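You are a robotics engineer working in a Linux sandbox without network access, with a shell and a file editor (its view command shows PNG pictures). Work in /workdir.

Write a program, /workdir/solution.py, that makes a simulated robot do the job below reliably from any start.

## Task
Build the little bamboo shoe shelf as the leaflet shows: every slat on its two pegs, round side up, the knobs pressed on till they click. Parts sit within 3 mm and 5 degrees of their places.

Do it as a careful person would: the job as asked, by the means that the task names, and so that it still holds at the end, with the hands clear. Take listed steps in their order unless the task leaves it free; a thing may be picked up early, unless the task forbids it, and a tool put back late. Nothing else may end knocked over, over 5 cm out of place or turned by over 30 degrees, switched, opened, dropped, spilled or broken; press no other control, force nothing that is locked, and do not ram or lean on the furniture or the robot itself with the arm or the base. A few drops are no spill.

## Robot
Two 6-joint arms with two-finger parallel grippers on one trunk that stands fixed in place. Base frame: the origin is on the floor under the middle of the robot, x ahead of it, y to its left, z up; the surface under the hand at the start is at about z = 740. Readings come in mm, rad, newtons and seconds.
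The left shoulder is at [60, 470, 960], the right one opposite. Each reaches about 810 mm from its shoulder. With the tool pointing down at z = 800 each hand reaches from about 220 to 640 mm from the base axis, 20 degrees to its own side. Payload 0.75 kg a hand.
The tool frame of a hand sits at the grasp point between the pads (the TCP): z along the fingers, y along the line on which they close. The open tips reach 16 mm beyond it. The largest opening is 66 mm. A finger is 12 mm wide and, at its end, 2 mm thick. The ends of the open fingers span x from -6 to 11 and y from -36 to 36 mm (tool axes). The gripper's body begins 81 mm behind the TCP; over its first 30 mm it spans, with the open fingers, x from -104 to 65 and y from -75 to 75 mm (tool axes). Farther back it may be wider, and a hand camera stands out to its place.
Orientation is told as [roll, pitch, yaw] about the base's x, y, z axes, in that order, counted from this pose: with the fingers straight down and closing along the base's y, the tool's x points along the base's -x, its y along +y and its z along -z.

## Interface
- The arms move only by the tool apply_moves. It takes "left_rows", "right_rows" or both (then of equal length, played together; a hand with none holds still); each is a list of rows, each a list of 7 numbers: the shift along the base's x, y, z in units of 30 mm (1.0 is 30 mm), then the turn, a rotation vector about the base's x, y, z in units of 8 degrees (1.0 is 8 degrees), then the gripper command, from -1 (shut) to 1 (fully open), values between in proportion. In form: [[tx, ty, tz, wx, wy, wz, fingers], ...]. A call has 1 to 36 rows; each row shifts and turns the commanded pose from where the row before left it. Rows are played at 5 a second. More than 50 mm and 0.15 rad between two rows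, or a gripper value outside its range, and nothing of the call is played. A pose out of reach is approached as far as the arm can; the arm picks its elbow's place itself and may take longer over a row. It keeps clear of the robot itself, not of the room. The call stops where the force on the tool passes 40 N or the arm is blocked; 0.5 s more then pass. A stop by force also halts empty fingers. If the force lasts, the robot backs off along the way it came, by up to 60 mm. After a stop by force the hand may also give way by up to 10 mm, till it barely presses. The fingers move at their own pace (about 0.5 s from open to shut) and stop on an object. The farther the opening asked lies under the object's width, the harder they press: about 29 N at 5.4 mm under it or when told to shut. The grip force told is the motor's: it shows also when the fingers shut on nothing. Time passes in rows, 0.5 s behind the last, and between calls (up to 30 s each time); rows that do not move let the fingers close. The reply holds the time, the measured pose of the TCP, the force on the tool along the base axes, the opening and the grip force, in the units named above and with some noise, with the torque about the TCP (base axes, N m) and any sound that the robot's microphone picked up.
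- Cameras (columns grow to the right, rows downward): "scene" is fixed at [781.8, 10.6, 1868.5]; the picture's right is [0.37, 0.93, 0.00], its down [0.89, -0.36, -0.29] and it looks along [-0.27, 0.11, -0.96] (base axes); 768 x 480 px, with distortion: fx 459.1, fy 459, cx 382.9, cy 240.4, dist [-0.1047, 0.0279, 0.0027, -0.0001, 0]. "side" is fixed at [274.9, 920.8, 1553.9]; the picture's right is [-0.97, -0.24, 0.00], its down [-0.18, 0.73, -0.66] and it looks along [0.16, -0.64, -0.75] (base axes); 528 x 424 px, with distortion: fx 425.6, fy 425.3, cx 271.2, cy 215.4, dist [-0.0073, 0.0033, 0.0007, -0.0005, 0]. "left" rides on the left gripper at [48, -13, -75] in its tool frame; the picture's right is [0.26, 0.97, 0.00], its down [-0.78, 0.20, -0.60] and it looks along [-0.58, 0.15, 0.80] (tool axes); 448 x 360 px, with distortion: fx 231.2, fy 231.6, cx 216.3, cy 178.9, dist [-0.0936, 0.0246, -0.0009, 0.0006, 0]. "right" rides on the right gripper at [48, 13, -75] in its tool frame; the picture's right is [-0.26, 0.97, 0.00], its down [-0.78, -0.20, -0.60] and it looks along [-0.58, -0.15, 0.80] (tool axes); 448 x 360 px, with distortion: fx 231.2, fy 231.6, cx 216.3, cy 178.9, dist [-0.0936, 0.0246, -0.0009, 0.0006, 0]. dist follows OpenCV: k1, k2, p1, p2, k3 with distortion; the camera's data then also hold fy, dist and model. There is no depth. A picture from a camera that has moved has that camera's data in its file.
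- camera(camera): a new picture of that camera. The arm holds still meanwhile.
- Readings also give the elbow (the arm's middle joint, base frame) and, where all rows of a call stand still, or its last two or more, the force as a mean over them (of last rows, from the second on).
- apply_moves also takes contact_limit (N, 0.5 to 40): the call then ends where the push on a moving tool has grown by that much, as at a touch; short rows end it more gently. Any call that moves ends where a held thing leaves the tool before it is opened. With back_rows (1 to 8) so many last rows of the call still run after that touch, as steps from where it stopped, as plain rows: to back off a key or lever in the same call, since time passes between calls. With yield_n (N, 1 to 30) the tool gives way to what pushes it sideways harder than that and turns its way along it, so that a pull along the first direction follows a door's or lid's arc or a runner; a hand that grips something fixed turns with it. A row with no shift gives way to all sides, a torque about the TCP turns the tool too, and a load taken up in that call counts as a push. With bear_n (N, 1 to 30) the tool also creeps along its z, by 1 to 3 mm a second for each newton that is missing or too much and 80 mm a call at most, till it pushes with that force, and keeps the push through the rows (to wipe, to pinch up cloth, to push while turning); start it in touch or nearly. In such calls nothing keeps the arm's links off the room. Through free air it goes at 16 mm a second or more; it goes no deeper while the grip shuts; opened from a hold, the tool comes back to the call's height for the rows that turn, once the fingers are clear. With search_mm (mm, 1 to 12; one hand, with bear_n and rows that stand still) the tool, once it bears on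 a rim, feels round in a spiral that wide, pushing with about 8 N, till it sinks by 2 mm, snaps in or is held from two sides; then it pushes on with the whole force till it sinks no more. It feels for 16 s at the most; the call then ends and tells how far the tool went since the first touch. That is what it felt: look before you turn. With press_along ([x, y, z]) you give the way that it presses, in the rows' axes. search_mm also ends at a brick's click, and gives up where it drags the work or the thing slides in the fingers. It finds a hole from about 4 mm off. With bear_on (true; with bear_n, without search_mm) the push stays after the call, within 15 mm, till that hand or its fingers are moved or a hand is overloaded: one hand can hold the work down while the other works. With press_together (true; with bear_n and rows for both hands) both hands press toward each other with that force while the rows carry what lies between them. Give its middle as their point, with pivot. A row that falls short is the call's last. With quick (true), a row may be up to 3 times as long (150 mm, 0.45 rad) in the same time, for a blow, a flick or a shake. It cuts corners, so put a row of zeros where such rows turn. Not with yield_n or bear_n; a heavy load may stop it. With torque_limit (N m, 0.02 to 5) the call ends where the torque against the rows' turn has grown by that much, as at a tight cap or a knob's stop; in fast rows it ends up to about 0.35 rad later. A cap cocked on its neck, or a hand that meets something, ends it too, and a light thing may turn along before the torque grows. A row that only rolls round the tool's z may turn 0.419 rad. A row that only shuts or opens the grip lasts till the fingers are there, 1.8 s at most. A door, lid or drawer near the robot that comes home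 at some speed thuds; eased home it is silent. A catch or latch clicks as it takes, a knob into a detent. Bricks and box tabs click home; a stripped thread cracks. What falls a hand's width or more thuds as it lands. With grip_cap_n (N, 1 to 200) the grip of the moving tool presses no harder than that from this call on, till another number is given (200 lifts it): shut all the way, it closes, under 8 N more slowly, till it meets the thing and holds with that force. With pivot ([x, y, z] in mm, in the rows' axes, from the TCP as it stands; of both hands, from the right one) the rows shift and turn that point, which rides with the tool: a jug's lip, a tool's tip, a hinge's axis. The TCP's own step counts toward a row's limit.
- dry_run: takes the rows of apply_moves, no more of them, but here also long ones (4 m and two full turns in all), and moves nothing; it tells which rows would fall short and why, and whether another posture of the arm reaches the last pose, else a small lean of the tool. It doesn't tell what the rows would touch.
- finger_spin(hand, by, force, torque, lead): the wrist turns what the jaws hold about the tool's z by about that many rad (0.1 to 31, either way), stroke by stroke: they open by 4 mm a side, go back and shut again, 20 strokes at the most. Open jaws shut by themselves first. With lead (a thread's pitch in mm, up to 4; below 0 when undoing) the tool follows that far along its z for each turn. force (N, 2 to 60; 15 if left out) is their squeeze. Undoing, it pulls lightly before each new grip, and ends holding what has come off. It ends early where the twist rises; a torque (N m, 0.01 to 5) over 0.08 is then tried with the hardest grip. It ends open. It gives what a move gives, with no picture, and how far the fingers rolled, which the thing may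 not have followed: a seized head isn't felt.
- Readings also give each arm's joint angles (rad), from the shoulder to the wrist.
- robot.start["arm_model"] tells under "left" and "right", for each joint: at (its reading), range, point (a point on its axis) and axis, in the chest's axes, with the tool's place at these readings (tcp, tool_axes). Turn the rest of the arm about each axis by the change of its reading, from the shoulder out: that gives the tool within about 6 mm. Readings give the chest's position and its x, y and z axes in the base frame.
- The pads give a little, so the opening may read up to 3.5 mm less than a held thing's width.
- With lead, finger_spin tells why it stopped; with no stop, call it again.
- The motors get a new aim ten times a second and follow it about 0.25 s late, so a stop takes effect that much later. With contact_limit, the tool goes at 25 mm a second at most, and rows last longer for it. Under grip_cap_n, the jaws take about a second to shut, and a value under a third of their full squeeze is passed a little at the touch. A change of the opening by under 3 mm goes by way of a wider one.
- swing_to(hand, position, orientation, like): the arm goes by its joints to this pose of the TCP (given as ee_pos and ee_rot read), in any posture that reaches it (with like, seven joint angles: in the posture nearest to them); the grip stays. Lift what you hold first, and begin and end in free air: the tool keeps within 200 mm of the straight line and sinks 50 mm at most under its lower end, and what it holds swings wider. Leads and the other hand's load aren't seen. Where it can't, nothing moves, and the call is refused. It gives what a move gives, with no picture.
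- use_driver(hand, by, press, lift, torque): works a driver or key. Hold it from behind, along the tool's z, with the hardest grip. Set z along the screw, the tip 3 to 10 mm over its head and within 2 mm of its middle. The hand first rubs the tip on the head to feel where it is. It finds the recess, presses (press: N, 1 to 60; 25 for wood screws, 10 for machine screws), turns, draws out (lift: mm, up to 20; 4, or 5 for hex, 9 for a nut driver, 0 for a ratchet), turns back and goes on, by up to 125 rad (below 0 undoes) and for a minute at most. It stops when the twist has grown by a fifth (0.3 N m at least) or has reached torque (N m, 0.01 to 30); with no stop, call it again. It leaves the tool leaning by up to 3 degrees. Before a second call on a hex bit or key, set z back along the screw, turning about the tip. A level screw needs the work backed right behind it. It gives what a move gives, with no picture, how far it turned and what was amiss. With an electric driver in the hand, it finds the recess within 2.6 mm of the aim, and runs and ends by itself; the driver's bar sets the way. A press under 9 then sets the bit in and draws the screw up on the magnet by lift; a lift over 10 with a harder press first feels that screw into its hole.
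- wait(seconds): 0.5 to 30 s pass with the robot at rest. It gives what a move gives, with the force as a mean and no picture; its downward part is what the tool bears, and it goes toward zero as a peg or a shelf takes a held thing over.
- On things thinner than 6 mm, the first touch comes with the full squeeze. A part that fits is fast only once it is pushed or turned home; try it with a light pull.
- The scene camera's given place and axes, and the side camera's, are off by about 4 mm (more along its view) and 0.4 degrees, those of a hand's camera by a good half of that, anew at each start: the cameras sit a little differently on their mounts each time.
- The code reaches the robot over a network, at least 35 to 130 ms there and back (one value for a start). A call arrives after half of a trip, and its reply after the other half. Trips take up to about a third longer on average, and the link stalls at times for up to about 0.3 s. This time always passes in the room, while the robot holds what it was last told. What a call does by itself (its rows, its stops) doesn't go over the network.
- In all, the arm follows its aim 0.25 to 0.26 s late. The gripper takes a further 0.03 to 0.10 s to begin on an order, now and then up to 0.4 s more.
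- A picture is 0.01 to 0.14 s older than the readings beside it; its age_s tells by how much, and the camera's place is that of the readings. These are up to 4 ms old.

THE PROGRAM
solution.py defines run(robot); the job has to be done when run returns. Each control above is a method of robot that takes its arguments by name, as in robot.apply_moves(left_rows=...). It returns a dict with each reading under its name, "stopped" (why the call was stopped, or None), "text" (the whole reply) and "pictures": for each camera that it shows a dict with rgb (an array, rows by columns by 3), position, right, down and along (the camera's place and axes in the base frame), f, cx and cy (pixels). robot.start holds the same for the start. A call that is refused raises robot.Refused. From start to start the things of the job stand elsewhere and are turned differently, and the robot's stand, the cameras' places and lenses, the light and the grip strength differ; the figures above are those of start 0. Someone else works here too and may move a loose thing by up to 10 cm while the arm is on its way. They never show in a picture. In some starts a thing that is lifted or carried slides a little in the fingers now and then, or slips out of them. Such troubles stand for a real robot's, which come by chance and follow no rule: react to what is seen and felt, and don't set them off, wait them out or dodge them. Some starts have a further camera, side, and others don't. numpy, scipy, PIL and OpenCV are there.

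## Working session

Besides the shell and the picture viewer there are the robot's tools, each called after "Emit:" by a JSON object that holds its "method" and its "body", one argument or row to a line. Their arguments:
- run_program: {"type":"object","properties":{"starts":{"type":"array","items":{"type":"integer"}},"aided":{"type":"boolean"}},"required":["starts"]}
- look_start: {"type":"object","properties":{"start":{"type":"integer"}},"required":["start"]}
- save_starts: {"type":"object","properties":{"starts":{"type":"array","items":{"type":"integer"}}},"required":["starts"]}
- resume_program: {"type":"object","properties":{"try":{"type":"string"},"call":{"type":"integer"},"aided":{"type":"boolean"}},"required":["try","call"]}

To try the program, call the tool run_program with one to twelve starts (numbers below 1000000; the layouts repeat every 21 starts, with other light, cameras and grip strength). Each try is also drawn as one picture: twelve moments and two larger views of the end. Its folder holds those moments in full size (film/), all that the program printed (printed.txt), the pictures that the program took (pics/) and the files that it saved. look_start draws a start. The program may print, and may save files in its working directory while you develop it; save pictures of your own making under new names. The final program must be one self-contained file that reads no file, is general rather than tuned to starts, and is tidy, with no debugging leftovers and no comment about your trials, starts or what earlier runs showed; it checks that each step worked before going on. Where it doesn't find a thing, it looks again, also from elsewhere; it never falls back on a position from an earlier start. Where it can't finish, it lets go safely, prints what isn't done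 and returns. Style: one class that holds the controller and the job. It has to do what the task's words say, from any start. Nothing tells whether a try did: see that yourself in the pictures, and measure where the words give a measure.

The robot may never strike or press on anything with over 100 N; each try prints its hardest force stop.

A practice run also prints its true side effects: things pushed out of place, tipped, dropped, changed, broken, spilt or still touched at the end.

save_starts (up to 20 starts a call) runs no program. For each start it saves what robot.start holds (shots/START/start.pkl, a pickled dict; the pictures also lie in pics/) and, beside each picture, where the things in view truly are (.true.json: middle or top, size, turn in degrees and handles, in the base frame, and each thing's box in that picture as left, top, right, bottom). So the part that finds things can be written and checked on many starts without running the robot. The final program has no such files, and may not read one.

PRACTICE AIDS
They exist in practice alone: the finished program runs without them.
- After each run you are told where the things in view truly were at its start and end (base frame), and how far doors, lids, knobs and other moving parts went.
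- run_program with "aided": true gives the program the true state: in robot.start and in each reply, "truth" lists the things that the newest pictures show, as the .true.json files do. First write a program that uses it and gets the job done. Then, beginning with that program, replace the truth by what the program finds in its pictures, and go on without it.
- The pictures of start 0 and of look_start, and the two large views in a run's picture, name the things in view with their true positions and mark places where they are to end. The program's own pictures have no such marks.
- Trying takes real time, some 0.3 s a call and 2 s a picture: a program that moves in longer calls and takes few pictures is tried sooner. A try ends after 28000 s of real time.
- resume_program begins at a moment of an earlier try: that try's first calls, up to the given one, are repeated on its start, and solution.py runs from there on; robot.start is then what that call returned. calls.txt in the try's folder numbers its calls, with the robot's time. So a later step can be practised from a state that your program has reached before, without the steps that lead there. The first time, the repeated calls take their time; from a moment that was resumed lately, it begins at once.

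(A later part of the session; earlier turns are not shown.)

Emit:
{"method": "run_program", "body": {
  "starts": [93,100,102,103,104,105,109,110,111,112,113,114]
}}

```text
start 93: the program ran to its end; ended at 1440 s after 694 calls; force stops 0; side effects: none; picture: runs/027_start93/film.png
truly, at the start (base frame, mm): shelf frame middle [430.0, 188.0, 763.0], turned -92.0 degrees; bamboo slat middle [360.0, 390.0, 744.0], turned -87.0 degrees; bamboo slat middle [400.0, -12.0, 744.0], turned -89.0 degrees; bamboo slat middle [354.0, 442.0, 744.0], turned -84.0 degrees; bamboo slat middle [373.0, -66.0, 744.0], turned -90.0 degrees; bamboo slat middle [723.0, 489.0, 744.0], turned -12.0 degrees; bamboo slat middle [325.0, -134.0, 744.0], turned -93.0 degrees; bamboo slat middle [335.0, 555.0, 744.0], turned -90.0 degrees; bamboo slat middle [343.0, -190.0, 744.0], turned -92.0 degrees; bamboo slat middle [350.0, 614.0, 744.0], turned -101.0 degrees; bamboo slat middle [371.0, -252.0, 744.0], turned -87.0 degrees; top rail middle [283.0, 172.0, 755.0], turned -90.0 degrees; top rail middle [595.0, 219.0, 755.0], turned -87.0 degrees; bamboo post middle [498.0, 593.0, 829.0], turned -87.0 degrees; bamboo post middle [501.0, 537.0, 829.0], turned -87.0 degrees; bamboo post middle [504.0, 481.0, 829.0], turned -87.0 degrees
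truly, at the end (base frame, mm): shelf frame middle [430.0, 189.0, 763.0], turned -93.0 degrees; bamboo slat middle [427.0, 138.0, 780.0], turned -93.0 degrees; bamboo slat middle [432.0, 238.0, 780.0], turned -92.0 degrees; bamboo slat middle [430.0, 188.0, 780.0], turned -93.0 degrees; bamboo slat middle [434.0, 289.0, 910.0], turned -93.0 degrees; bamboo slat middle [434.0, 288.0, 780.0], turned 87.0 degrees; bamboo slat middle [433.0, 238.0, 910.0], turned -93.0 degrees; bamboo slat middle [426.0, 89.0, 910.0], turned -93.0 degrees; bamboo slat middle [430.0, 188.0, 910.0], turned -93.0 degrees; bamboo slat middle [428.0, 138.0, 910.0], turned -92.0 degrees; bamboo slat middle [425.0, 89.0, 780.0], turned 87.0 degrees; top rail middle [498.0, 185.0, 901.0], turned 87.0 degrees; top rail middle [362.0, 191.0, 901.0], turned -92.0 degrees; bamboo post middle [369.0, 337.0, 840.0], turned -94.0 degrees; bamboo post middle [505.0, 330.0, 840.0], turned -92.0 degrees; bamboo post middle [356.0, 47.0, 840.0], turned -78.0 degrees
The shelf is built.
seated [5, 4, 2, 4, 5] calls 694

start 100: the program ran to its end; ended at 1529 s after 705 calls; force stops 0; side effects: none; picture: runs/027_start100/film.png
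truly, at the start (base frame, mm): shelf frame middle [443.0, 132.0, 763.0], turned -93.0 degrees; bamboo slat middle [353.0, 347.0, 744.0], turned -93.0 degrees; bamboo slat middle [361.0, -69.0, 744.0], turned -90.0 degrees; bamboo slat middle [372.0, 409.0, 744.0], turned -88.0 degrees; bamboo slat middle [370.0, -147.0, 744.0], turned -90.0 degrees; bamboo slat middle [363.0, 482.0, 744.0], turned 112.0 degrees; bamboo slat middle [604.0, -127.0, 744.0], turned 84.0 degrees; bamboo slat middle [604.0, 447.0, 744.0], turned 6.0 degrees; bamboo slat middle [393.0, -194.0, 744.0], turned -95.0 degrees; bamboo slat middle [362.0, 593.0, 744.0], turned -97.0 degrees; bamboo slat middle [329.0, -268.0, 744.0], turned -91.0 degrees; top rail middle [284.0, 142.0, 755.0], turned -85.0 degrees; top rail middle [618.0, 126.0, 755.0], turned -89.0 degrees; bamboo post middle [532.0, 526.0, 829.0], turned -96.0 degrees; bamboo post middle [526.0, 471.0, 829.0], turned -96.0 degrees; bamboo post middle [520.0, 415.0, 829.0], turned -96.0 degrees
truly, at the end (base frame, mm): shelf frame middle [443.0, 132.0, 763.0], turned -93.0 degrees; bamboo slat middle [442.0, 132.0, 780.0], turned -93.0 degrees; bamboo slat middle [439.0, 81.0, 910.0], turned -94.0 degrees; bamboo slat middle [445.0, 181.0, 780.0], turned -93.0 degrees; bamboo slat middle [445.0, 182.0, 910.0], turned -94.0 degrees; bamboo slat middle [448.0, 232.0, 780.0], turned 86.0 degrees; bamboo slat middle [436.0, 32.0, 780.0], turned 87.0 degrees; bamboo slat middle [442.0, 131.0, 910.0], turned 86.0 degrees; bamboo slat middle [437.0, 32.0, 910.0], turned 86.0 degrees; bamboo slat middle [440.0, 82.0, 780.0], turned 87.0 degrees; bamboo slat middle [447.0, 231.0, 910.0], turned 86.0 degrees; top rail middle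 [510.0, 127.0, 901.0], turned -93.0 degrees; top rail middle [375.0, 136.0, 901.0], turned -93.0 degrees; bamboo post middle [383.0, 281.0, 840.0], turned -93.0 degrees; bamboo post middle [519.0, 272.0, 840.0], turned -92.0 degrees; bamboo post middle [366.0, -8.0, 840.0], turned -153.0 degrees
The shelf is built.
seated [5, 4, 2, 4, 5] calls 705

start 102: the program ran to its end; ended at 1323 s after 613 calls; force stops 0; side effects: none; picture: runs/027_start102/film.png
truly, at the start (base frame, mm): shelf frame middle [440.0, 135.0, 763.0], turned -90.0 degrees; bamboo slat middle [383.0, 338.0, 744.0], turned -82.0 degrees; bamboo slat middle [325.0, -66.0, 744.0], turned -92.0 degrees; bamboo slat middle [339.0, 400.0, 744.0], turned -97.0 degrees; bamboo slat middle [363.0, -108.0, 744.0], turned -90.0 degrees; bamboo slat middle [320.0, 487.0, 744.0], turned 106.0 degrees; bamboo slat middle [415.0, -163.0, 744.0], turned -95.0 degrees; bamboo slat middle [604.0, 468.0, 744.0], turned 14.0 degrees; bamboo slat middle [445.0, -238.0, 744.0], turned -93.0 degrees; bamboo slat middle [332.0, 570.0, 744.0], turned -89.0 degrees; bamboo slat middle [475.0, -298.0, 744.0], turned -88.0 degrees; top rail middle [288.0, 134.0, 755.0], turned -88.0 degrees; top rail middle [583.0, 135.0, 755.0], turned -90.0 degrees; bamboo post middle [520.0, 524.0, 829.0], turned -90.0 degrees; bamboo post middle [520.0, 468.0, 829.0], turned -90.0 degrees; bamboo post middle [520.0, 412.0, 829.0], turned -90.0 degrees
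truly, at the end (base frame, mm): shelf frame middle [440.0, 137.0, 763.0], turned -90.0 degrees; bamboo slat middle [440.0, 187.0, 780.0], turned -90.0 degrees; bamboo slat middle [440.0, 137.0, 780.0], turned -90.0 degrees; bamboo slat middle [441.0, 237.0, 910.0], turned -90.0 degrees; bamboo slat middle [441.0, 37.0, 780.0], turned -90.0 degrees; bamboo slat middle [441.0, 187.0, 910.0], turned 90.0 degrees; bamboo slat middle [442.0, 87.0, 910.0], turned -90.0 degrees; bamboo slat middle [440.0, 237.0, 780.0], turned 90.0 degrees; bamboo slat middle [442.0, 37.0, 910.0], turned -90.0 degrees; bamboo slat middle [442.0, 137.0, 910.0], turned -90.0 degrees; bamboo slat middle [440.0, 87.0, 780.0], turned -90.0 degrees; top rail middle [373.0, 137.0, 901.0], turned -90.0 degrees; top rail middle [509.0, 137.0, 901.0], turned -90.0 degrees; bamboo post middle [373.0, 281.0, 840.0], turned -90.0 degrees; bamboo post middle [508.0, 282.0, 840.0], turned -89.0 degrees; bamboo post middle [373.0, -8.0, 840.0], turned -151.0 degrees
The shelf is built.
seated [5, 4, 2, 4, 5] calls 613

start 103: the program ran to its end; ended at 1188 s after 589 calls; force stops 0; side effects: none; picture: runs/027_start103/film.png
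truly, at the start (base frame, mm): shelf frame middle [451.0, 43.0, 763.0], turned -92.0 degrees; bamboo slat middle [374.0, 235.0, 744.0], turned -90.0 degrees; bamboo slat middle [326.0, -158.0, 744.0], turned 95.0 degrees; bamboo slat middle [319.0, 287.0, 744.0], turned -95.0 degrees; bamboo slat middle [591.0, -254.0, 744.0], turned 24.0 degrees; bamboo slat middle [357.0, 347.0, 744.0], turned -92.0 degrees; bamboo slat middle [328.0, -248.0, 744.0], turned 114.0 degrees; bamboo slat middle [406.0, 405.0, 744.0], turned -88.0 degrees; bamboo slat middle [414.0, -334.0, 744.0], turned -93.0 degrees; bamboo slat middle [328.0, 479.0, 744.0], turned -88.0 degrees; bamboo slat middle [382.0, -388.0, 744.0], turned -96.0 degrees; top rail middle [295.0, 45.0, 755.0], turned -82.0 degrees; top rail middle [584.0, 27.0, 755.0], turned -89.0 degrees; bamboo post middle [570.0, 422.0, 829.0], turned -99.0 degrees; bamboo post middle [562.0, 366.0, 829.0], turned -99.0 degrees; bamboo post middle [553.0, 311.0, 829.0], turned -99.0 degrees
truly, at the end (base frame, mm): shelf frame middle [471.0, 2.0, 763.0], turned -92.0 degrees; bamboo slat middle [472.0, 53.0, 780.0], turned -92.0 degrees; bamboo slat middle [469.0, -47.0, 780.0], turned 88.0 degrees; bamboo slat middle [319.0, 287.0, 744.0], turned -95.0 degrees; bamboo slat middle [591.0, -254.0, 744.0], turned 24.0 degrees; bamboo slat middle [473.0, 103.0, 780.0], turned -92.0 degrees; bamboo slat middle [467.0, -97.0, 780.0], turned 88.0 degrees; bamboo slat middle [406.0, 405.0, 744.0], turned -88.0 degrees; bamboo slat middle [470.0, 3.0, 780.0], turned -92.0 degrees; bamboo slat middle [328.0, 479.0, 744.0], turned -88.0 degrees; bamboo slat middle [382.0, -388.0, 744.0], turned -96.0 degrees; top rail middle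 [295.0, 45.0, 755.0], turned -82.0 degrees; top rail middle [351.0, -230.0, 755.0], turned -46.0 degrees; bamboo post middle [687.0, 403.0, 752.0], turned -98.0 degrees; bamboo post middle [543.0, 146.0, 840.0], turned -90.0 degrees; bamboo post middle [398.0, -140.0, 840.0], turned 165.0 degrees
Setback: the left arm stopped: stopped in row 9 (left hand): the held thing left the tool; the commanded pose is now the measured one
Setback: no post can be brought to its place
Setback: no post can be brought to its place
Setback: no post can be brought to its place
Setback: no post can be brought to its place
Setback: a post won't go into its place
Setback: a post won't go into its place
Setback: the held post can't be made out
Setting down: the left arm stopped: stopped in row 22 (left hand): the force on the tool changed by as much as was asked; the commanded pose now lies on the row's line, as far along as the tool got
Setback: no post can be brought to its place
Setback: no post can be brought to its place
Setback: no post can be brought to its place
Setback: no post can be brought to its place
Setback: no post can be brought to its place
Setback: no post can be brought to its place
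Setback: no post can be brought to its place
Setback: no post can be brought to its place
Setback: no post can be brought to its place
Setback: no post can be brought to its place
Setback: no post can be brought to its place
Setback: no post can be brought to its place
Setback: no post can be brought to its place
Setback: no post can be brought to its place
Setback: no post can be brought to its place
Setback: no post can be brought to its place
Not done: 1 of the 4 posts.
Not done: 2 of the 2 top rails.
Not done: 4 of the 4 knobs.
Not done: 5 of the 5 upper slats.
seated [5, 3, 0, 0, 0] calls 589

start 104: the program ran to its end; ended at 1309 s after 627 calls; force stops 0; side effects: none; picture: runs/027_start104/film.png
truly, at the start (base frame, mm): shelf frame middle [430.0, -19.0, 763.0], turned -92.0 degrees; bamboo slat middle [367.0, 188.0, 744.0], turned -92.0 degrees; bamboo slat middle [358.0, -217.0, 744.0], turned -88.0 degrees; bamboo slat middle [339.0, 235.0, 744.0], turned -87.0 degrees; bamboo slat middle [364.0, -274.0, 744.0], turned -88.0 degrees; bamboo slat middle [351.0, 305.0, 744.0], turned -89.0 degrees; bamboo slat middle [568.0, -351.0, 744.0], turned -171.0 degrees; bamboo slat middle [354.0, 362.0, 744.0], turned -90.0 degrees; bamboo slat middle [339.0, -364.0, 744.0], turned -70.0 degrees; bamboo slat middle [339.0, 413.0, 744.0], turned -92.0 degrees; bamboo slat middle [371.0, -455.0, 744.0], turned -90.0 degrees; top rail middle [277.0, -6.0, 755.0], turned -85.0 degrees; top rail middle [570.0, -23.0, 755.0], turned -89.0 degrees; bamboo post middle [515.0, 388.0, 829.0], turned -82.0 degrees; bamboo post middle [523.0, 333.0, 829.0], turned -82.0 degrees; bamboo post middle [531.0, 278.0, 829.0], turned -82.0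 degrees
truly, at the end (base frame, mm): shelf frame middle [430.0, -19.0, 763.0], turned -92.0 degrees; bamboo slat middle [431.0, 31.0, 910.0], turned -92.0 degrees; bamboo slat middle [431.0, -19.0, 910.0], turned -92.0 degrees; bamboo slat middle [430.0, -19.0, 780.0], turned -92.0 degrees; bamboo slat middle [426.0, -119.0, 910.0], turned -92.0 degrees; bamboo slat middle [431.0, 30.0, 780.0], turned -92.0 degrees; bamboo slat middle [428.0, -69.0, 910.0], turned -92.0 degrees; bamboo slat middle [434.0, 81.0, 780.0], turned -92.0 degrees; bamboo slat middle [428.0, -69.0, 780.0], turned -92.0 degrees; bamboo slat middle [434.0, 82.0, 910.0], turned -92.0 degrees; bamboo slat middle [426.0, -119.0, 780.0], turned -92.0 degrees; top rail middle [498.0, -21.0, 901.0], turned -92.0 degrees; top rail middle [362.0, -17.0, 901.0], turned -92.0 degrees; bamboo post middle [368.0, 128.0, 840.0], turned -92.0 degrees; bamboo post middle [503.0, 124.0, 840.0], turned -137.0 degrees; bamboo post middle [357.0, -161.0, 840.0], turned -167.0 degrees
Setback: the right arm stopped: stopped in row 9 (right hand): the held thing left the tool; the commanded pose is now the measured one
The shelf is built.
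seated [5, 4, 2, 4, 5] calls 627

start 105: the program ran to its end; ended at 1230 s after 596 calls; force stops 0; side effects: none; picture: runs/027_start105/film.png
truly, at the start (base frame, mm): shelf frame middle [436.0, 130.0, 763.0], turned -93.0 degrees; bamboo slat middle [347.0, 336.0, 744.0], turned -90.0 degrees; bamboo slat middle [361.0, -69.0, 744.0], turned -90.0 degrees; bamboo slat middle [343.0, 394.0, 744.0], turned -90.0 degrees; bamboo slat middle [412.0, -116.0, 744.0], turned -95.0 degrees; bamboo slat middle [363.0, 438.0, 744.0], turned -93.0 degrees; bamboo slat middle [336.0, -183.0, 744.0], turned -94.0 degrees; bamboo slat middle [358.0, 511.0, 744.0], turned -85.0 degrees; bamboo slat middle [672.0, -222.0, 744.0], turned 43.0 degrees; bamboo slat middle [352.0, 590.0, 744.0], turned 80.0 degrees; bamboo slat middle [473.0, -290.0, 744.0], turned -84.0 degrees; top rail middle [300.0, 139.0, 755.0], turned -88.0 degrees; top rail middle [594.0, 300.0, 755.0], turned 91.0 degrees; bamboo post middle [513.0, 549.0, 829.0], turned -92.0 degrees; bamboo post middle [510.0, 493.0, 829.0], turned -92.0 degrees; bamboo post middle [508.0, 437.0, 829.0], turned -92.0 degrees
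truly, at the end (base frame, mm): shelf frame middle [436.0, 130.0, 763.0], turned -93.0 degrees; bamboo slat middle [436.0, 130.0, 780.0], turned -93.0 degrees; bamboo slat middle [435.0, 80.0, 910.0], turned -93.0 degrees; bamboo slat middle [439.0, 181.0, 910.0], turned -93.0 degrees; bamboo slat middle [440.0, 229.0, 780.0], turned -93.0 degrees; bamboo slat middle [441.0, 231.0, 910.0], turned -93.0 degrees; bamboo slat middle [433.0, 31.0, 910.0], turned 87.0 degrees; bamboo slat middle [438.0, 180.0, 780.0], turned -92.0 degrees; bamboo slat middle [431.0, 31.0, 780.0], turned 88.0 degrees; bamboo slat middle [437.0, 131.0, 910.0], turned -93.0 degrees; bamboo slat middle [435.0, 80.0, 780.0], turned -92.0 degrees; top rail middle [505.0, 127.0, 901.0], turned -92.0 degrees; top rail middle [369.0, 133.0, 901.0], turned 87.0 degrees; bamboo post middle [375.0, 278.0, 840.0], turned -93.0 degrees; bamboo post middle [510.0, 271.0, 840.0], turned -93.0 degrees; bamboo post middle [362.0, -12.0, 840.0], turned -153.0 degrees
The shelf is built.
seated [5, 4, 2, 4, 5] calls 596

start 109: the program ran to its end; ended at 1434 s after 667 calls; force stops 0; side effects: none; picture: runs/027_start109/film.png
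truly, at the start (base frame, mm): shelf frame middle [490.0, 131.0, 763.0], turned -94.0 degrees; bamboo slat middle [391.0, 341.0, 744.0], turned -98.0 degrees; bamboo slat middle [373.0, -80.0, 744.0], turned -93.0 degrees; bamboo slat middle [409.0, 392.0, 744.0], turned -90.0 degrees; bamboo slat middle [439.0, -132.0, 744.0], turned -90.0 degrees; bamboo slat middle [368.0, 444.0, 744.0], turned -94.0 degrees; bamboo slat middle [423.0, -172.0, 744.0], turned -89.0 degrees; bamboo slat middle [369.0, 538.0, 744.0], turned -73.0 degrees; bamboo slat middle [502.0, -222.0, 744.0], turned -87.0 degrees; bamboo slat middle [697.0, 476.0, 744.0], turned -21.0 degrees; bamboo slat middle [420.0, -273.0, 744.0], turned -93.0 degrees; top rail middle [341.0, 127.0, 755.0], turned -91.0 degrees; top rail middle [640.0, 136.0, 755.0], turned -90.0 degrees; bamboo post middle [547.0, 542.0, 829.0], turned -83.0 degrees; bamboo post middle [553.0, 486.0, 829.0], turned -83.0 degrees; bamboo post middle [560.0, 430.0, 829.0], turned -83.0 degrees
truly, at the end (base frame, mm): shelf frame middle [489.0, 131.0, 763.0], turned -93.0 degrees; bamboo slat middle [489.0, 131.0, 780.0], turned -94.0 degrees; bamboo slat middle [487.0, 81.0, 910.0], turned -93.0 degrees; bamboo slat middle [493.0, 181.0, 780.0], turned -94.0 degrees; bamboo slat middle [490.0, 131.0, 910.0], turned -93.0 degrees; bamboo slat middle [493.0, 182.0, 910.0], turned -93.0 degrees; bamboo slat middle [484.0, 31.0, 910.0], turned -93.0 degrees; bamboo slat middle [496.0, 232.0, 780.0], turned -93.0 degrees; bamboo slat middle [496.0, 232.0, 910.0], turned -93.0 degrees; bamboo slat middle [487.0, 82.0, 780.0], turned -93.0 degrees; bamboo slat middle [484.0, 32.0, 780.0], turned -93.0 degrees; top rail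 middle [422.0, 135.0, 901.0], turned -93.0 degrees; top rail middle [558.0, 128.0, 901.0], turned -93.0 degrees; bamboo post middle [431.0, 280.0, 840.0], turned -94.0 degrees; bamboo post middle [566.0, 272.0, 840.0], turned -97.0 degrees; bamboo post middle [413.0, -10.0, 840.0], turned -154.0 degrees
The shelf is built.
seated [5, 4, 2, 4, 5] calls 667

start 110: the program ran to its end; ended at 2193 s after 967 calls; force stops 0; side effects: none; picture: runs/027_start110/film.png
truly, at the start (base frame, mm): shelf frame middle [441.0, 80.0, 763.0], turned -91.0 degrees; bamboo slat middle [367.0, 283.0, 744.0], turned -92.0 degrees; bamboo slat middle [342.0, -129.0, 744.0], turned -87.0 degrees; bamboo slat middle [329.0, 331.0, 744.0], turned -91.0 degrees; bamboo slat middle [362.0, -172.0, 744.0], turned -90.0 degrees; bamboo slat middle [328.0, 404.0, 744.0], turned 89.0 degrees; bamboo slat middle [576.0, -352.0, 744.0], turned 166.0 degrees; bamboo slat middle [324.0, 461.0, 744.0], turned -90.0 degrees; bamboo slat middle [371.0, -292.0, 744.0], turned -90.0 degrees; bamboo slat middle [359.0, 513.0, 744.0], turned -86.0 degrees; bamboo slat middle [436.0, -353.0, 744.0], turned -89.0 degrees; top rail middle [278.0, 82.0, 755.0], turned -88.0 degrees; top rail middle [591.0, 78.0, 755.0], turned -82.0 degrees; bamboo post middle [515.0, 478.0, 829.0], turned -77.0 degrees; bamboo post middle [527.0, 423.0, 829.0], turned -77.0 degrees; bamboo post middle [540.0, 368.0, 829.0], turned -77.0 degrees
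truly, at the end (base frame, mm): shelf frame middle [441.0, 80.0, 763.0], turned -91.0 degrees; bamboo slat middle [443.0, 179.0, 780.0], turned -91.0 degrees; bamboo slat middle [440.0, 79.0, 910.0], turned -91.0 degrees; bamboo slat middle [442.0, 129.0, 910.0], turned -91.0 degrees; bamboo slat middle [438.0, -20.0, 780.0], turned -91.0 degrees; bamboo slat middle [442.0, 131.0, 780.0], turned 89.0 degrees; bamboo slat middle [439.0, 30.0, 780.0], turned 89.0 degrees; bamboo slat middle [443.0, 180.0, 910.0], turned -91.0 degrees; bamboo slat middle [440.0, 29.0, 910.0], turned -91.0 degrees; bamboo slat middle [440.0, 80.0, 780.0], turned -92.0 degrees; bamboo slat middle [438.0, -21.0, 910.0], turned 89.0 degrees; top rail middle [373.0, 81.0, 901.0], turned -91.0 degrees; top rail middle [509.0, 78.0, 901.0], turned -91.0 degrees; bamboo post middle [376.0, 226.0, 840.0], turned -92.0 degrees; bamboo post middle [512.0, 224.0, 840.0], turned -91.0 degrees; bamboo post middle [370.0, -64.0, 840.0], turned -151.0 degrees
Setback: a slat isn't where it was
Setback: the right arm stopped: stopped in row 9 (right hand): the held thing left the tool; the commanded pose is now the measured one
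Setback: the held knob can't be made out
Setback: a knob won't go into its place
Setback: a knob isn't where it was
Setback: the held knob can't be made out
Setback: the held knob can't be made out
Setback: the held knob can't be made out
Setback: the held knob can't be made out
Setback: the held knob can't be made out
Setting down: the left arm stopped: left hand out of reach, approached as far as the arm can
Setback: a knob isn't where it was
Setback: a knob isn't where it was
Setback: a knob isn't where it was
Setback: the held knob can't be made out
Setting down: the left arm can't reach
Setback: the left arm stopped: stopped in row 10 (left hand): the held thing left the tool; the commanded pose is now the measured one
The shelf is built.
seated [5, 4, 2, 4, 5] calls 967

start 111: the program ran to its end; ended at 1603 s after 734 calls; force stops 0; side effects: none; picture: runs/027_start111/film.png
truly, at the start (base frame, mm): shelf frame middle [446.0, 82.0, 763.0], turned -91.0 degrees; bamboo slat middle [360.0, 289.0, 744.0], turned -90.0 degrees; bamboo slat middle [664.0, -330.0, 744.0], turned -161.0 degrees; bamboo slat middle [356.0, 347.0, 744.0], turned -86.0 degrees; bamboo slat middle [347.0, -166.0, 744.0], turned -59.0 degrees; bamboo slat middle [351.0, 398.0, 744.0], turned -95.0 degrees; bamboo slat middle [249.0, 31.0, 744.0], turned 5.0 degrees; bamboo slat middle [366.0, 488.0, 744.0], turned -107.0 degrees; bamboo slat middle [363.0, -277.0, 744.0], turned -86.0 degrees; bamboo slat middle [341.0, 555.0, 744.0], turned -90.0 degrees; bamboo slat middle [324.0, -334.0, 744.0], turned -95.0 degrees; top rail middle [309.0, 100.0, 755.0], turned -93.0 degrees; top rail middle [586.0, 81.0, 755.0], turned -94.0 degrees; bamboo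 post middle [575.0, 456.0, 829.0], turned -113.0 degrees; bamboo post middle [553.0, 404.0, 829.0], turned -113.0 degrees; bamboo post middle [531.0, 353.0, 829.0], turned -113.0 degrees
truly, at the end (base frame, mm): shelf frame middle [446.0, 82.0, 763.0], turned -91.0 degrees; bamboo slat middle [446.0, 132.0, 780.0], turned -91.0 degrees; bamboo slat middle [445.0, 33.0, 910.0], turned -90.0 degrees; bamboo slat middle [448.0, 183.0, 910.0], turned -90.0 degrees; bamboo slat middle [446.0, -18.0, 780.0], turned -91.0 degrees; bamboo slat middle [447.0, 181.0, 780.0], turned -91.0 degrees; bamboo slat middle [446.0, 82.0, 910.0], turned 90.0 degrees; bamboo slat middle [447.0, 132.0, 910.0], turned -90.0 degrees; bamboo slat middle [446.0, 32.0, 780.0], turned -90.0 degrees; bamboo slat middle [445.0, 81.0, 780.0], turned -91.0 degrees; bamboo slat middle [445.0, -18.0, 910.0], turned 90.0 degrees; top rail middle [515.0, 82.0, 901.0], turned 89.0 degrees; top rail middle [378.0, 83.0, 901.0], turned -91.0 degrees; bamboo post middle [380.0, 227.0, 840.0], turned -92.0 degrees; bamboo post middle [516.0, 226.0, 840.0], turned -91.0 degrees; bamboo post middle [376.0, -63.0, 840.0], turned -152.0 degrees
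Setback: a knob isn't where it was
Setback: a knob isn't where it was
Setback: a knob isn't where it was
Setback: a knob isn't where it was
Setback: a knob isn't where it was
Setback: a knob isn't where it was
Setback: a knob isn't where it was
Setback: a knob isn't where it was
The shelf is built.
seated [5, 4, 2, 4, 5] calls 734

start 112: the program ran to its end; ended at 1232 s after 581 calls; force stops 0; side effects: none; picture: runs/027_start112/film.png
truly, at the start (base frame, mm): shelf frame middle [455.0, 133.0, 763.0], turned -90.0 degrees; bamboo slat middle [384.0, 343.0, 744.0], turned -90.0 degrees; bamboo slat middle [433.0, -63.0, 744.0], turned -93.0 degrees; bamboo slat middle [371.0, 406.0, 744.0], turned -87.0 degrees; bamboo slat middle [321.0, -125.0, 744.0], turned -96.0 degrees; bamboo slat middle [243.0, 461.0, 744.0], turned -1.0 degrees; bamboo slat middle [574.0, -197.0, 744.0], turned -40.0 degrees; bamboo slat middle [365.0, 456.0, 744.0], turned -93.0 degrees; bamboo slat middle [397.0, -202.0, 744.0], turned -88.0 degrees; bamboo slat middle [385.0, 533.0, 744.0], turned -95.0 degrees; bamboo slat middle [370.0, -264.0, 744.0], turned -86.0 degrees; top rail middle [289.0, 134.0, 755.0], turned -82.0 degrees; top rail middle [590.0, 130.0, 755.0], turned -92.0 degrees; bamboo post middle [537.0, 546.0, 829.0], turned -84.0 degrees; bamboo post middle [542.0, 490.0, 829.0], turned -84.0 degrees; bamboo post middle [548.0, 434.0, 829.0], turned -84.0 degrees
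truly, at the end (base frame, mm): shelf frame middle [455.0, 133.0, 763.0], turned -90.0 degrees; bamboo slat middle [456.0, 133.0, 780.0], turned -91.0 degrees; bamboo slat middle [456.0, 233.0, 780.0], turned -91.0 degrees; bamboo slat middle [455.0, 183.0, 780.0], turned -91.0 degrees; bamboo slat middle [456.0, 183.0, 910.0], turned -91.0 degrees; bamboo slat middle [456.0, 234.0, 910.0], turned 89.0 degrees; bamboo slat middle [455.0, 33.0, 780.0], turned -90.0 degrees; bamboo slat middle [456.0, 83.0, 780.0], turned -91.0 degrees; bamboo slat middle [455.0, 33.0, 910.0], turned -90.0 degrees; bamboo slat middle [455.0, 133.0, 910.0], turned -90.0 degrees; bamboo slat middle [455.0, 84.0, 910.0], turned -91.0 degrees; top rail middle [388.0, 134.0, 901.0], turned -90.0 degrees; top rail middle [523.0, 133.0, 901.0], turned -90.0 degrees; bamboo post middle [389.0, 279.0, 840.0], turned -89.0 degrees; bamboo post middle [524.0, 278.0, 840.0], turned -99.0 degrees; bamboo post middle [386.0, -11.0, 840.0], turned 180.0 degrees
Setback: the held knob can't be made out
The shelf is built.
seated [5, 4, 2, 4, 5] calls 581

start 113: the program ran to its end; ended at 1339 s after 633 calls; force stops 0; side effects: none; picture: runs/027_start113/film.png
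truly, at the start (base frame, mm): shelf frame middle [431.0, 72.0, 763.0], turned -89.0 degrees; bamboo slat middle [354.0, 290.0, 744.0], turned -84.0 degrees; bamboo slat middle [361.0, -119.0, 744.0], turned -90.0 degrees; bamboo slat middle [385.0, 344.0, 744.0], turned -92.0 degrees; bamboo slat middle [341.0, -172.0, 744.0], turned -91.0 degrees; bamboo slat middle [362.0, 393.0, 744.0], turned -87.0 degrees; bamboo slat middle [329.0, -258.0, 744.0], turned -94.0 degrees; bamboo slat middle [357.0, 448.0, 744.0], turned -90.0 degrees; bamboo slat middle [506.0, -356.0, 744.0], turned -4.0 degrees; bamboo slat middle [332.0, 507.0, 744.0], turned 86.0 degrees; bamboo slat middle [348.0, -330.0, 744.0], turned -78.0 degrees; top rail middle [275.0, 77.0, 755.0], turned -95.0 degrees; top rail middle [583.0, 85.0, 755.0], turned -90.0 degrees; bamboo post middle [578.0, 460.0, 829.0], turned -107.0 degrees; bamboo post middle [562.0, 407.0, 829.0], turned -107.0 degrees; bamboo post middle [546.0, 353.0, 829.0], turned -107.0 degrees
truly, at the end (base frame, mm): shelf frame middle [431.0, 72.0, 763.0], turned -89.0 degrees; bamboo slat middle [430.0, 122.0, 780.0], turned -89.0 degrees; bamboo slat middle [432.0, 22.0, 780.0], turned -89.0 degrees; bamboo slat middle [430.0, 123.0, 910.0], turned -89.0 degrees; bamboo slat middle [434.0, -27.0, 910.0], turned -89.0 degrees; bamboo slat middle [429.0, 171.0, 780.0], turned -89.0 degrees; bamboo slat middle [433.0, 23.0, 910.0], turned 91.0 degrees; bamboo slat middle [429.0, 173.0, 910.0], turned -89.0 degrees; bamboo slat middle [431.0, 72.0, 780.0], turned -88.0 degrees; bamboo slat middle [432.0, 73.0, 910.0], turned -89.0 degrees; bamboo slat middle [433.0, -29.0, 780.0], turned -89.0 degrees; top rail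 middle [364.0, 71.0, 901.0], turned -89.0 degrees; top rail middle [500.0, 74.0, 901.0], turned -88.0 degrees; bamboo post middle [361.0, 215.0, 840.0], turned -88.0 degrees; bamboo post middle [496.0, 219.0, 840.0], turned -88.0 degrees; bamboo post middle [367.0, -75.0, 840.0], turned -150.0 degrees
Setback: a knob isn't where it was
The shelf is built.
seated [5, 4, 2, 4, 5] calls 633

start 114: the program ran to its end; ended at 1228 s after 597 calls; force stops 0; side effects: none; picture: runs/027_start114/film.png
truly, at the start (base frame, mm): shelf frame middle [430.0, 188.0, 763.0], turned -92.0 degrees; bamboo slat middle [360.0, 390.0, 744.0], turned -87.0 degrees; bamboo slat middle [400.0, -12.0, 744.0], turned -89.0 degrees; bamboo slat middle [354.0, 442.0, 744.0], turned -84.0 degrees; bamboo slat middle [373.0, -66.0, 744.0], turned -90.0 degrees; bamboo slat middle [723.0, 489.0, 744.0], turned -12.0 degrees; bamboo slat middle [325.0, -134.0, 744.0], turned -93.0 degrees; bamboo slat middle [335.0, 555.0, 744.0], turned -90.0 degrees; bamboo slat middle [343.0, -190.0, 744.0], turned -92.0 degrees; bamboo slat middle [350.0, 614.0, 744.0], turned -101.0 degrees; bamboo slat middle [371.0, -252.0, 744.0], turned -87.0 degrees; top rail middle [283.0, 172.0, 755.0], turned -90.0 degrees; top rail middle [595.0, 219.0, 755.0], turned -87.0 degrees; bamboo post middle [498.0, 593.0, 829.0], turned -87.0 degrees; bamboo post middle [501.0, 537.0, 829.0], turned -87.0 degrees; bamboo post middle [504.0, 481.0, 829.0], turned -87.0 degrees
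truly, at the end (base frame, mm): shelf frame middle [430.0, 188.0, 763.0], turned -92.0 degrees; bamboo slat middle [428.0, 137.0, 780.0], turned -92.0 degrees; bamboo slat middle [429.0, 188.0, 780.0], turned -92.0 degrees; bamboo slat middle [428.0, 137.0, 910.0], turned -92.0 degrees; bamboo slat middle [426.0, 87.0, 910.0], turned -92.0 degrees; bamboo slat middle [426.0, 87.0, 780.0], turned -92.0 degrees; bamboo slat middle [435.0, 287.0, 910.0], turned -92.0 degrees; bamboo slat middle [432.0, 237.0, 910.0], turned -92.0 degrees; bamboo slat middle [431.0, 237.0, 780.0], turned -92.0 degrees; bamboo slat middle [430.0, 187.0, 910.0], turned -92.0 degrees; bamboo slat middle [433.0, 287.0, 780.0], turned 88.0 degrees; top rail middle [499.0, 184.0, 901.0], turned 87.0 degrees; top rail middle [362.0, 190.0, 901.0], turned -92.0 degrees; bamboo post middle [368.0, 335.0, 840.0], turned -93.0 degrees; bamboo post middle [504.0, 329.0, 840.0], turned -93.0 degrees; bamboo post middle [356.0, 46.0, 840.0], turned -92.0 degrees
The shelf is built.
seated [5, 4, 2, 4, 5] calls 597
```

```bash
cd /workdir; grep -E 'PICK|PUT|TROUBLE|SURVEY|!!' runs/027_start103/dev.txt | cut -c1-170 | sed -n '12,62p'; echo; grep -E 'PICK|PUT|TROUBLE|SURVEY|!!' runs/027_start110/dev.txt | cut -c1-150 | grep -n -A70 -m1 'PICK.*knob' | cut -d- -f2- | grep -v -E 'post|rail' | head -75
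```

```text
SURVEY 155 []
PICK c155 knob42 at [630 -85 740] right cost 8.5 tcp [-7 0 30] tilt 49 skew 0 rough 0 aside 0.0 t538
PUT c164 knob42 table[241 -20 0] cost 5.2
PICK c173 rail30 at [583 29 740] left cost 16.8 tcp [-0 -56 22] tilt 33 skew 0 rough 1 aside 0.0 t605
PUT c186 rail30 table[450 44 -1] cost 8.5
PICK c195 post25 at [542 259 747] left cost 2.3 tcp [12 0 116] tilt -56 skew 0 rough 0 aside 0.0 t685
PUT c204 post25 frame[68 -145 18] cost 0.4
PICK c241 post26 at [550 314 747] left cost 1.3 tcp [11 0 118] tilt -46 skew 0 rough 0 aside 0.0 t797
PUT c253 post26 frame[-68 -145 18] cost 0.0
PICK c270 post27 at [559 370 747] left cost 0.1 tcp [2 0 124] tilt 10 skew 0 rough 0 aside 0.0 t884
PUT c281 post27 frame[68 145 18] cost 0.0
PICK c295 post28 at [566 425 747] left cost 0.0 tcp [4 0 124] tilt 0 skew 0 rough 0 aside 0.0 t938
PUT c303 post28 frame[-68 145 18] cost 0.0
  !! 304 {'stopped': 'stopped in row 9 (left hand): the held thing left the tool; the commanded pose is now the measured one', 'stopped in row 9 (left hand)': 'the held t
TROUBLE 304 the left arm stopped: stopped in row 9 (left hand): the held thing left the tool; the commanded pose is now the measured one
SURVEY 308 [('post28', '[609 421 752 -8 90]')]
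TROUBLE 308 no post can be brought to its place
SURVEY 309 [('post28', '[609 421 752 -8 90]')]
TROUBLE 309 no post can be brought to its place
SURVEY 310 [('post28', '[609 421 752 -8 90]')]
TROUBLE 310 no post can be brought to its place
SURVEY 311 [('post28', '[609 421 752 -8 90]')]
TROUBLE 311 no post can be brought to its place
SURVEY 312 [('post28', '[752 401 752 172 90]')]
PICK c312 post28 at [752 401 752] left cost 5.4 tcp [13 0 113] tilt -66 skew 0 rough 0 aside 0.0 t990
PUT c320 post28 frame[-68 145 18] cost 0.0
TROUBLE 408 a post won't go into its place
SURVEY 412 [('post28', '[132 821 1060 -124 69]')]
PUT c412 post28 frame[-68 145 18] cost 0.0
TROUBLE 536 a post won't go into its place
SURVEY 540 [('frame23', '[470 5 740 -1 0]'), ('post25', '[535 -141 757 -1 1]'), ('post26', '[400 -139 757 -1 1]'), ('post27', '[541 149 758 -1 0]'), ('post28', '[134 808 
PUT c540 post28 frame[-68 145 18] cost 0.0
TROUBLE 543 the held post can't be made out
  !! 546 {'stopped': "stopped in row 22 (left hand): the force on the tool changed by as much as was asked; the commanded pose now lies on the row's line, as far along as
SURVEY 550 [('post28', '[604 418 752 -8 90]')]
PICK c550 rail30 at [469 3 787] right cost 10.0 tcp [0 37 20] tilt -12 skew 0 rough 0 aside 0.0 t2271
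PUT c562 rail30 table[351 -230 45] cost 9.1
TROUBLE 571 no post can be brought to its place
SURVEY 575 [('post28', '[604 418 752 -8 90]')]
TROUBLE 575 no post can be brought to its place
SURVEY 576 [('post28', '[604 418 752 -8 90]')]
TROUBLE 576 no post can be brought to its place
SURVEY 577 [('post28', '[604 418 752 -8 90]')]
TROUBLE 577 no post can be brought to its place
SURVEY 578 [('post28', '[604 418 752 -8 90]')]
TROUBLE 578 no post can be brought to its place
SURVEY 579 [('post28', '[604 418 752 -8 90]')]
TROUBLE 579 no post can be brought to its place
SURVEY 580 [('post28', '[604 418 752 -8 90]')]
TROUBLE 580 no post can be brought to its place
SURVEY 581 [('post28', '[604 418 752 -8 90]')]

136 740] right cost 8.2 tcp [4 0 22] tilt 0 skew 0 rough 0 aside 0.0 t611
PUT c209 knob42 table[356 -110 0] cost 8.2
PICK c218 knob43 at [506 -219 740] right cost 8.6 tcp [-1 0 23] tilt 24 skew 0 rough 0 aside 0.0 t678
PUT c227 knob43 table[326 100 0] cost 7.9
SURVEY 375 []
SURVEY 433 []
PICK c433 knob41 at [370 -232 740] right cost 0.0 tcp [4 0 22] tilt 0 skew 0 rough 0 aside 0.0 t1366
PUT c445 knob41 frame[-68 -145 166] cost 0.0
  !! 455 {'heard': 'snap'}
PICK c459 knob43 at [326 100 740] left cost 1.3 tcp [8 0 19] tilt -24 skew 0 rough 0 aside 0.0 t1449
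PUT c471 knob43 frame[68 145 166] cost 0.0
  !! 483 {'heard': 'snap'}
PICK c487 knob44 at [611 -132 740] right cost 0.8 tcp [8 0 19] tilt -24 skew 0 rough 0 aside 0.0 t1551
PUT c499 knob44 frame[68 -145 166] cost 0.0
  !! 509 {'heard': 'snap'}
PICK c513 knob42 at [357 -109 740] left cost 3.0 tcp [-7 0 30] tilt 49 skew 0 rough 0 aside 0.0 t1632
PUT c526 knob42 frame[-68 145 166] cost 0.0
  !! 548 {'heard': 'pop'}
TROUBLE 550 the held knob can't be made out
PUT c554 knob42 frame[-68 145 166] cost 0.0
TROUBLE 629 a knob won't go into its place
SURVEY 632 [('knob42', '[119 717 1083 107 41]')]
PUT c632 knob42 table[266 175 0] cost 5.0
PICK c642 knob42 at [268 169 740] left cost 2.2 tcp [4 0 22] tilt 0 skew 0 rough 0 aside 0.0 t2183
TROUBLE 645 a knob isn't where it was
SURVEY 649 [('knob42', '[267 168 740 -0 0]')]
PICK c649 knob42 at [267 168 740] left cost 4.2 tcp [4 0 22] tilt 0 skew 0 rough 0 aside 0.0 t2209
PICK c651 knob42 at [268 178 752] left cost 9.8 tcp [-7 0 30] tilt 49 skew 0 rough 0 aside 0.0 t2219
PUT c663 knob42 frame[-68 145 166] cost 0.0
TROUBLE 678 the held knob can't be made out
SURVEY 686 [('knob42', '[266 173 740 0 0]')]
PICK c686 knob42 at [266 173 740] left cost 3.8 tcp [1 0 23] tilt 12 skew 0 rough 0 aside 0.0 t2341
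PUT c694 knob42 frame[-68 145 166] cost 0.2
TROUBLE 698 the held knob can't be made out
SURVEY 701 [('knob42', '[119 725 1092 16 15]')]
PUT c701 knob42 table[256 -5 0] cost 5.0
TROUBLE 704 the held knob can't be made out
SURVEY 708 [('knob42', '[122 716 1096 15 15]')]
PUT c708 knob42 frame[-68 145 166] cost 0.1
TROUBLE 710 the held knob can't be made out
SURVEY 713 [('knob42', '[119 722 1089 16 15]')]
PUT c713 knob42 frame[-68 145 166] cost 0.1
TROUBLE 715 the held knob can't be made out
  !! 718 {'left hand out of reach, approached as far as the arm can': "row 19 (row 19: the arm would meet the robot's body; short by 4.0 mm and 0.0 ra
SURVEY 722 [('knob42', '[260 175 740 -0 0]')]
PICK c722 knob42 at [260 175 740] left cost 7.1 tcp [6 0 21] tilt -12 skew 0 rough 0 aside 0.0 t2486
TROUBLE 726 a knob isn't where it was
SURVEY 730 [('knob42', '[260 175 740 -0 0]')]
PICK c730 knob42 at [260 175 740] left cost 7.6 tcp [8 0 19] tilt -24 skew 0 rough 0 aside 0.0 t2509
PICK c732 knob42 at [268 186 752] left cost 15.5 tcp [12 0 19] tilt -58 skew 0 rough 0 aside 0.0 t2519
TROUBLE 736 a knob isn't where it was
SURVEY 741 [('knob42', '[260 175 740 -0 0]')]
PICK c741 knob42 at [260 175 740] left cost 7.8 tcp [4 0 22] tilt 0 skew 0 rough 0 aside 0.0 t2553
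PICK c744 knob42 at [268 185 752] left cost 12.3 tcp [12 0 21] tilt -50 skew 0 rough 0 aside 0.0 t2567
TROUBLE 749 a knob isn't where it was
SURVEY 754 [('knob42', '[260 175 740 -0 0]')]
```

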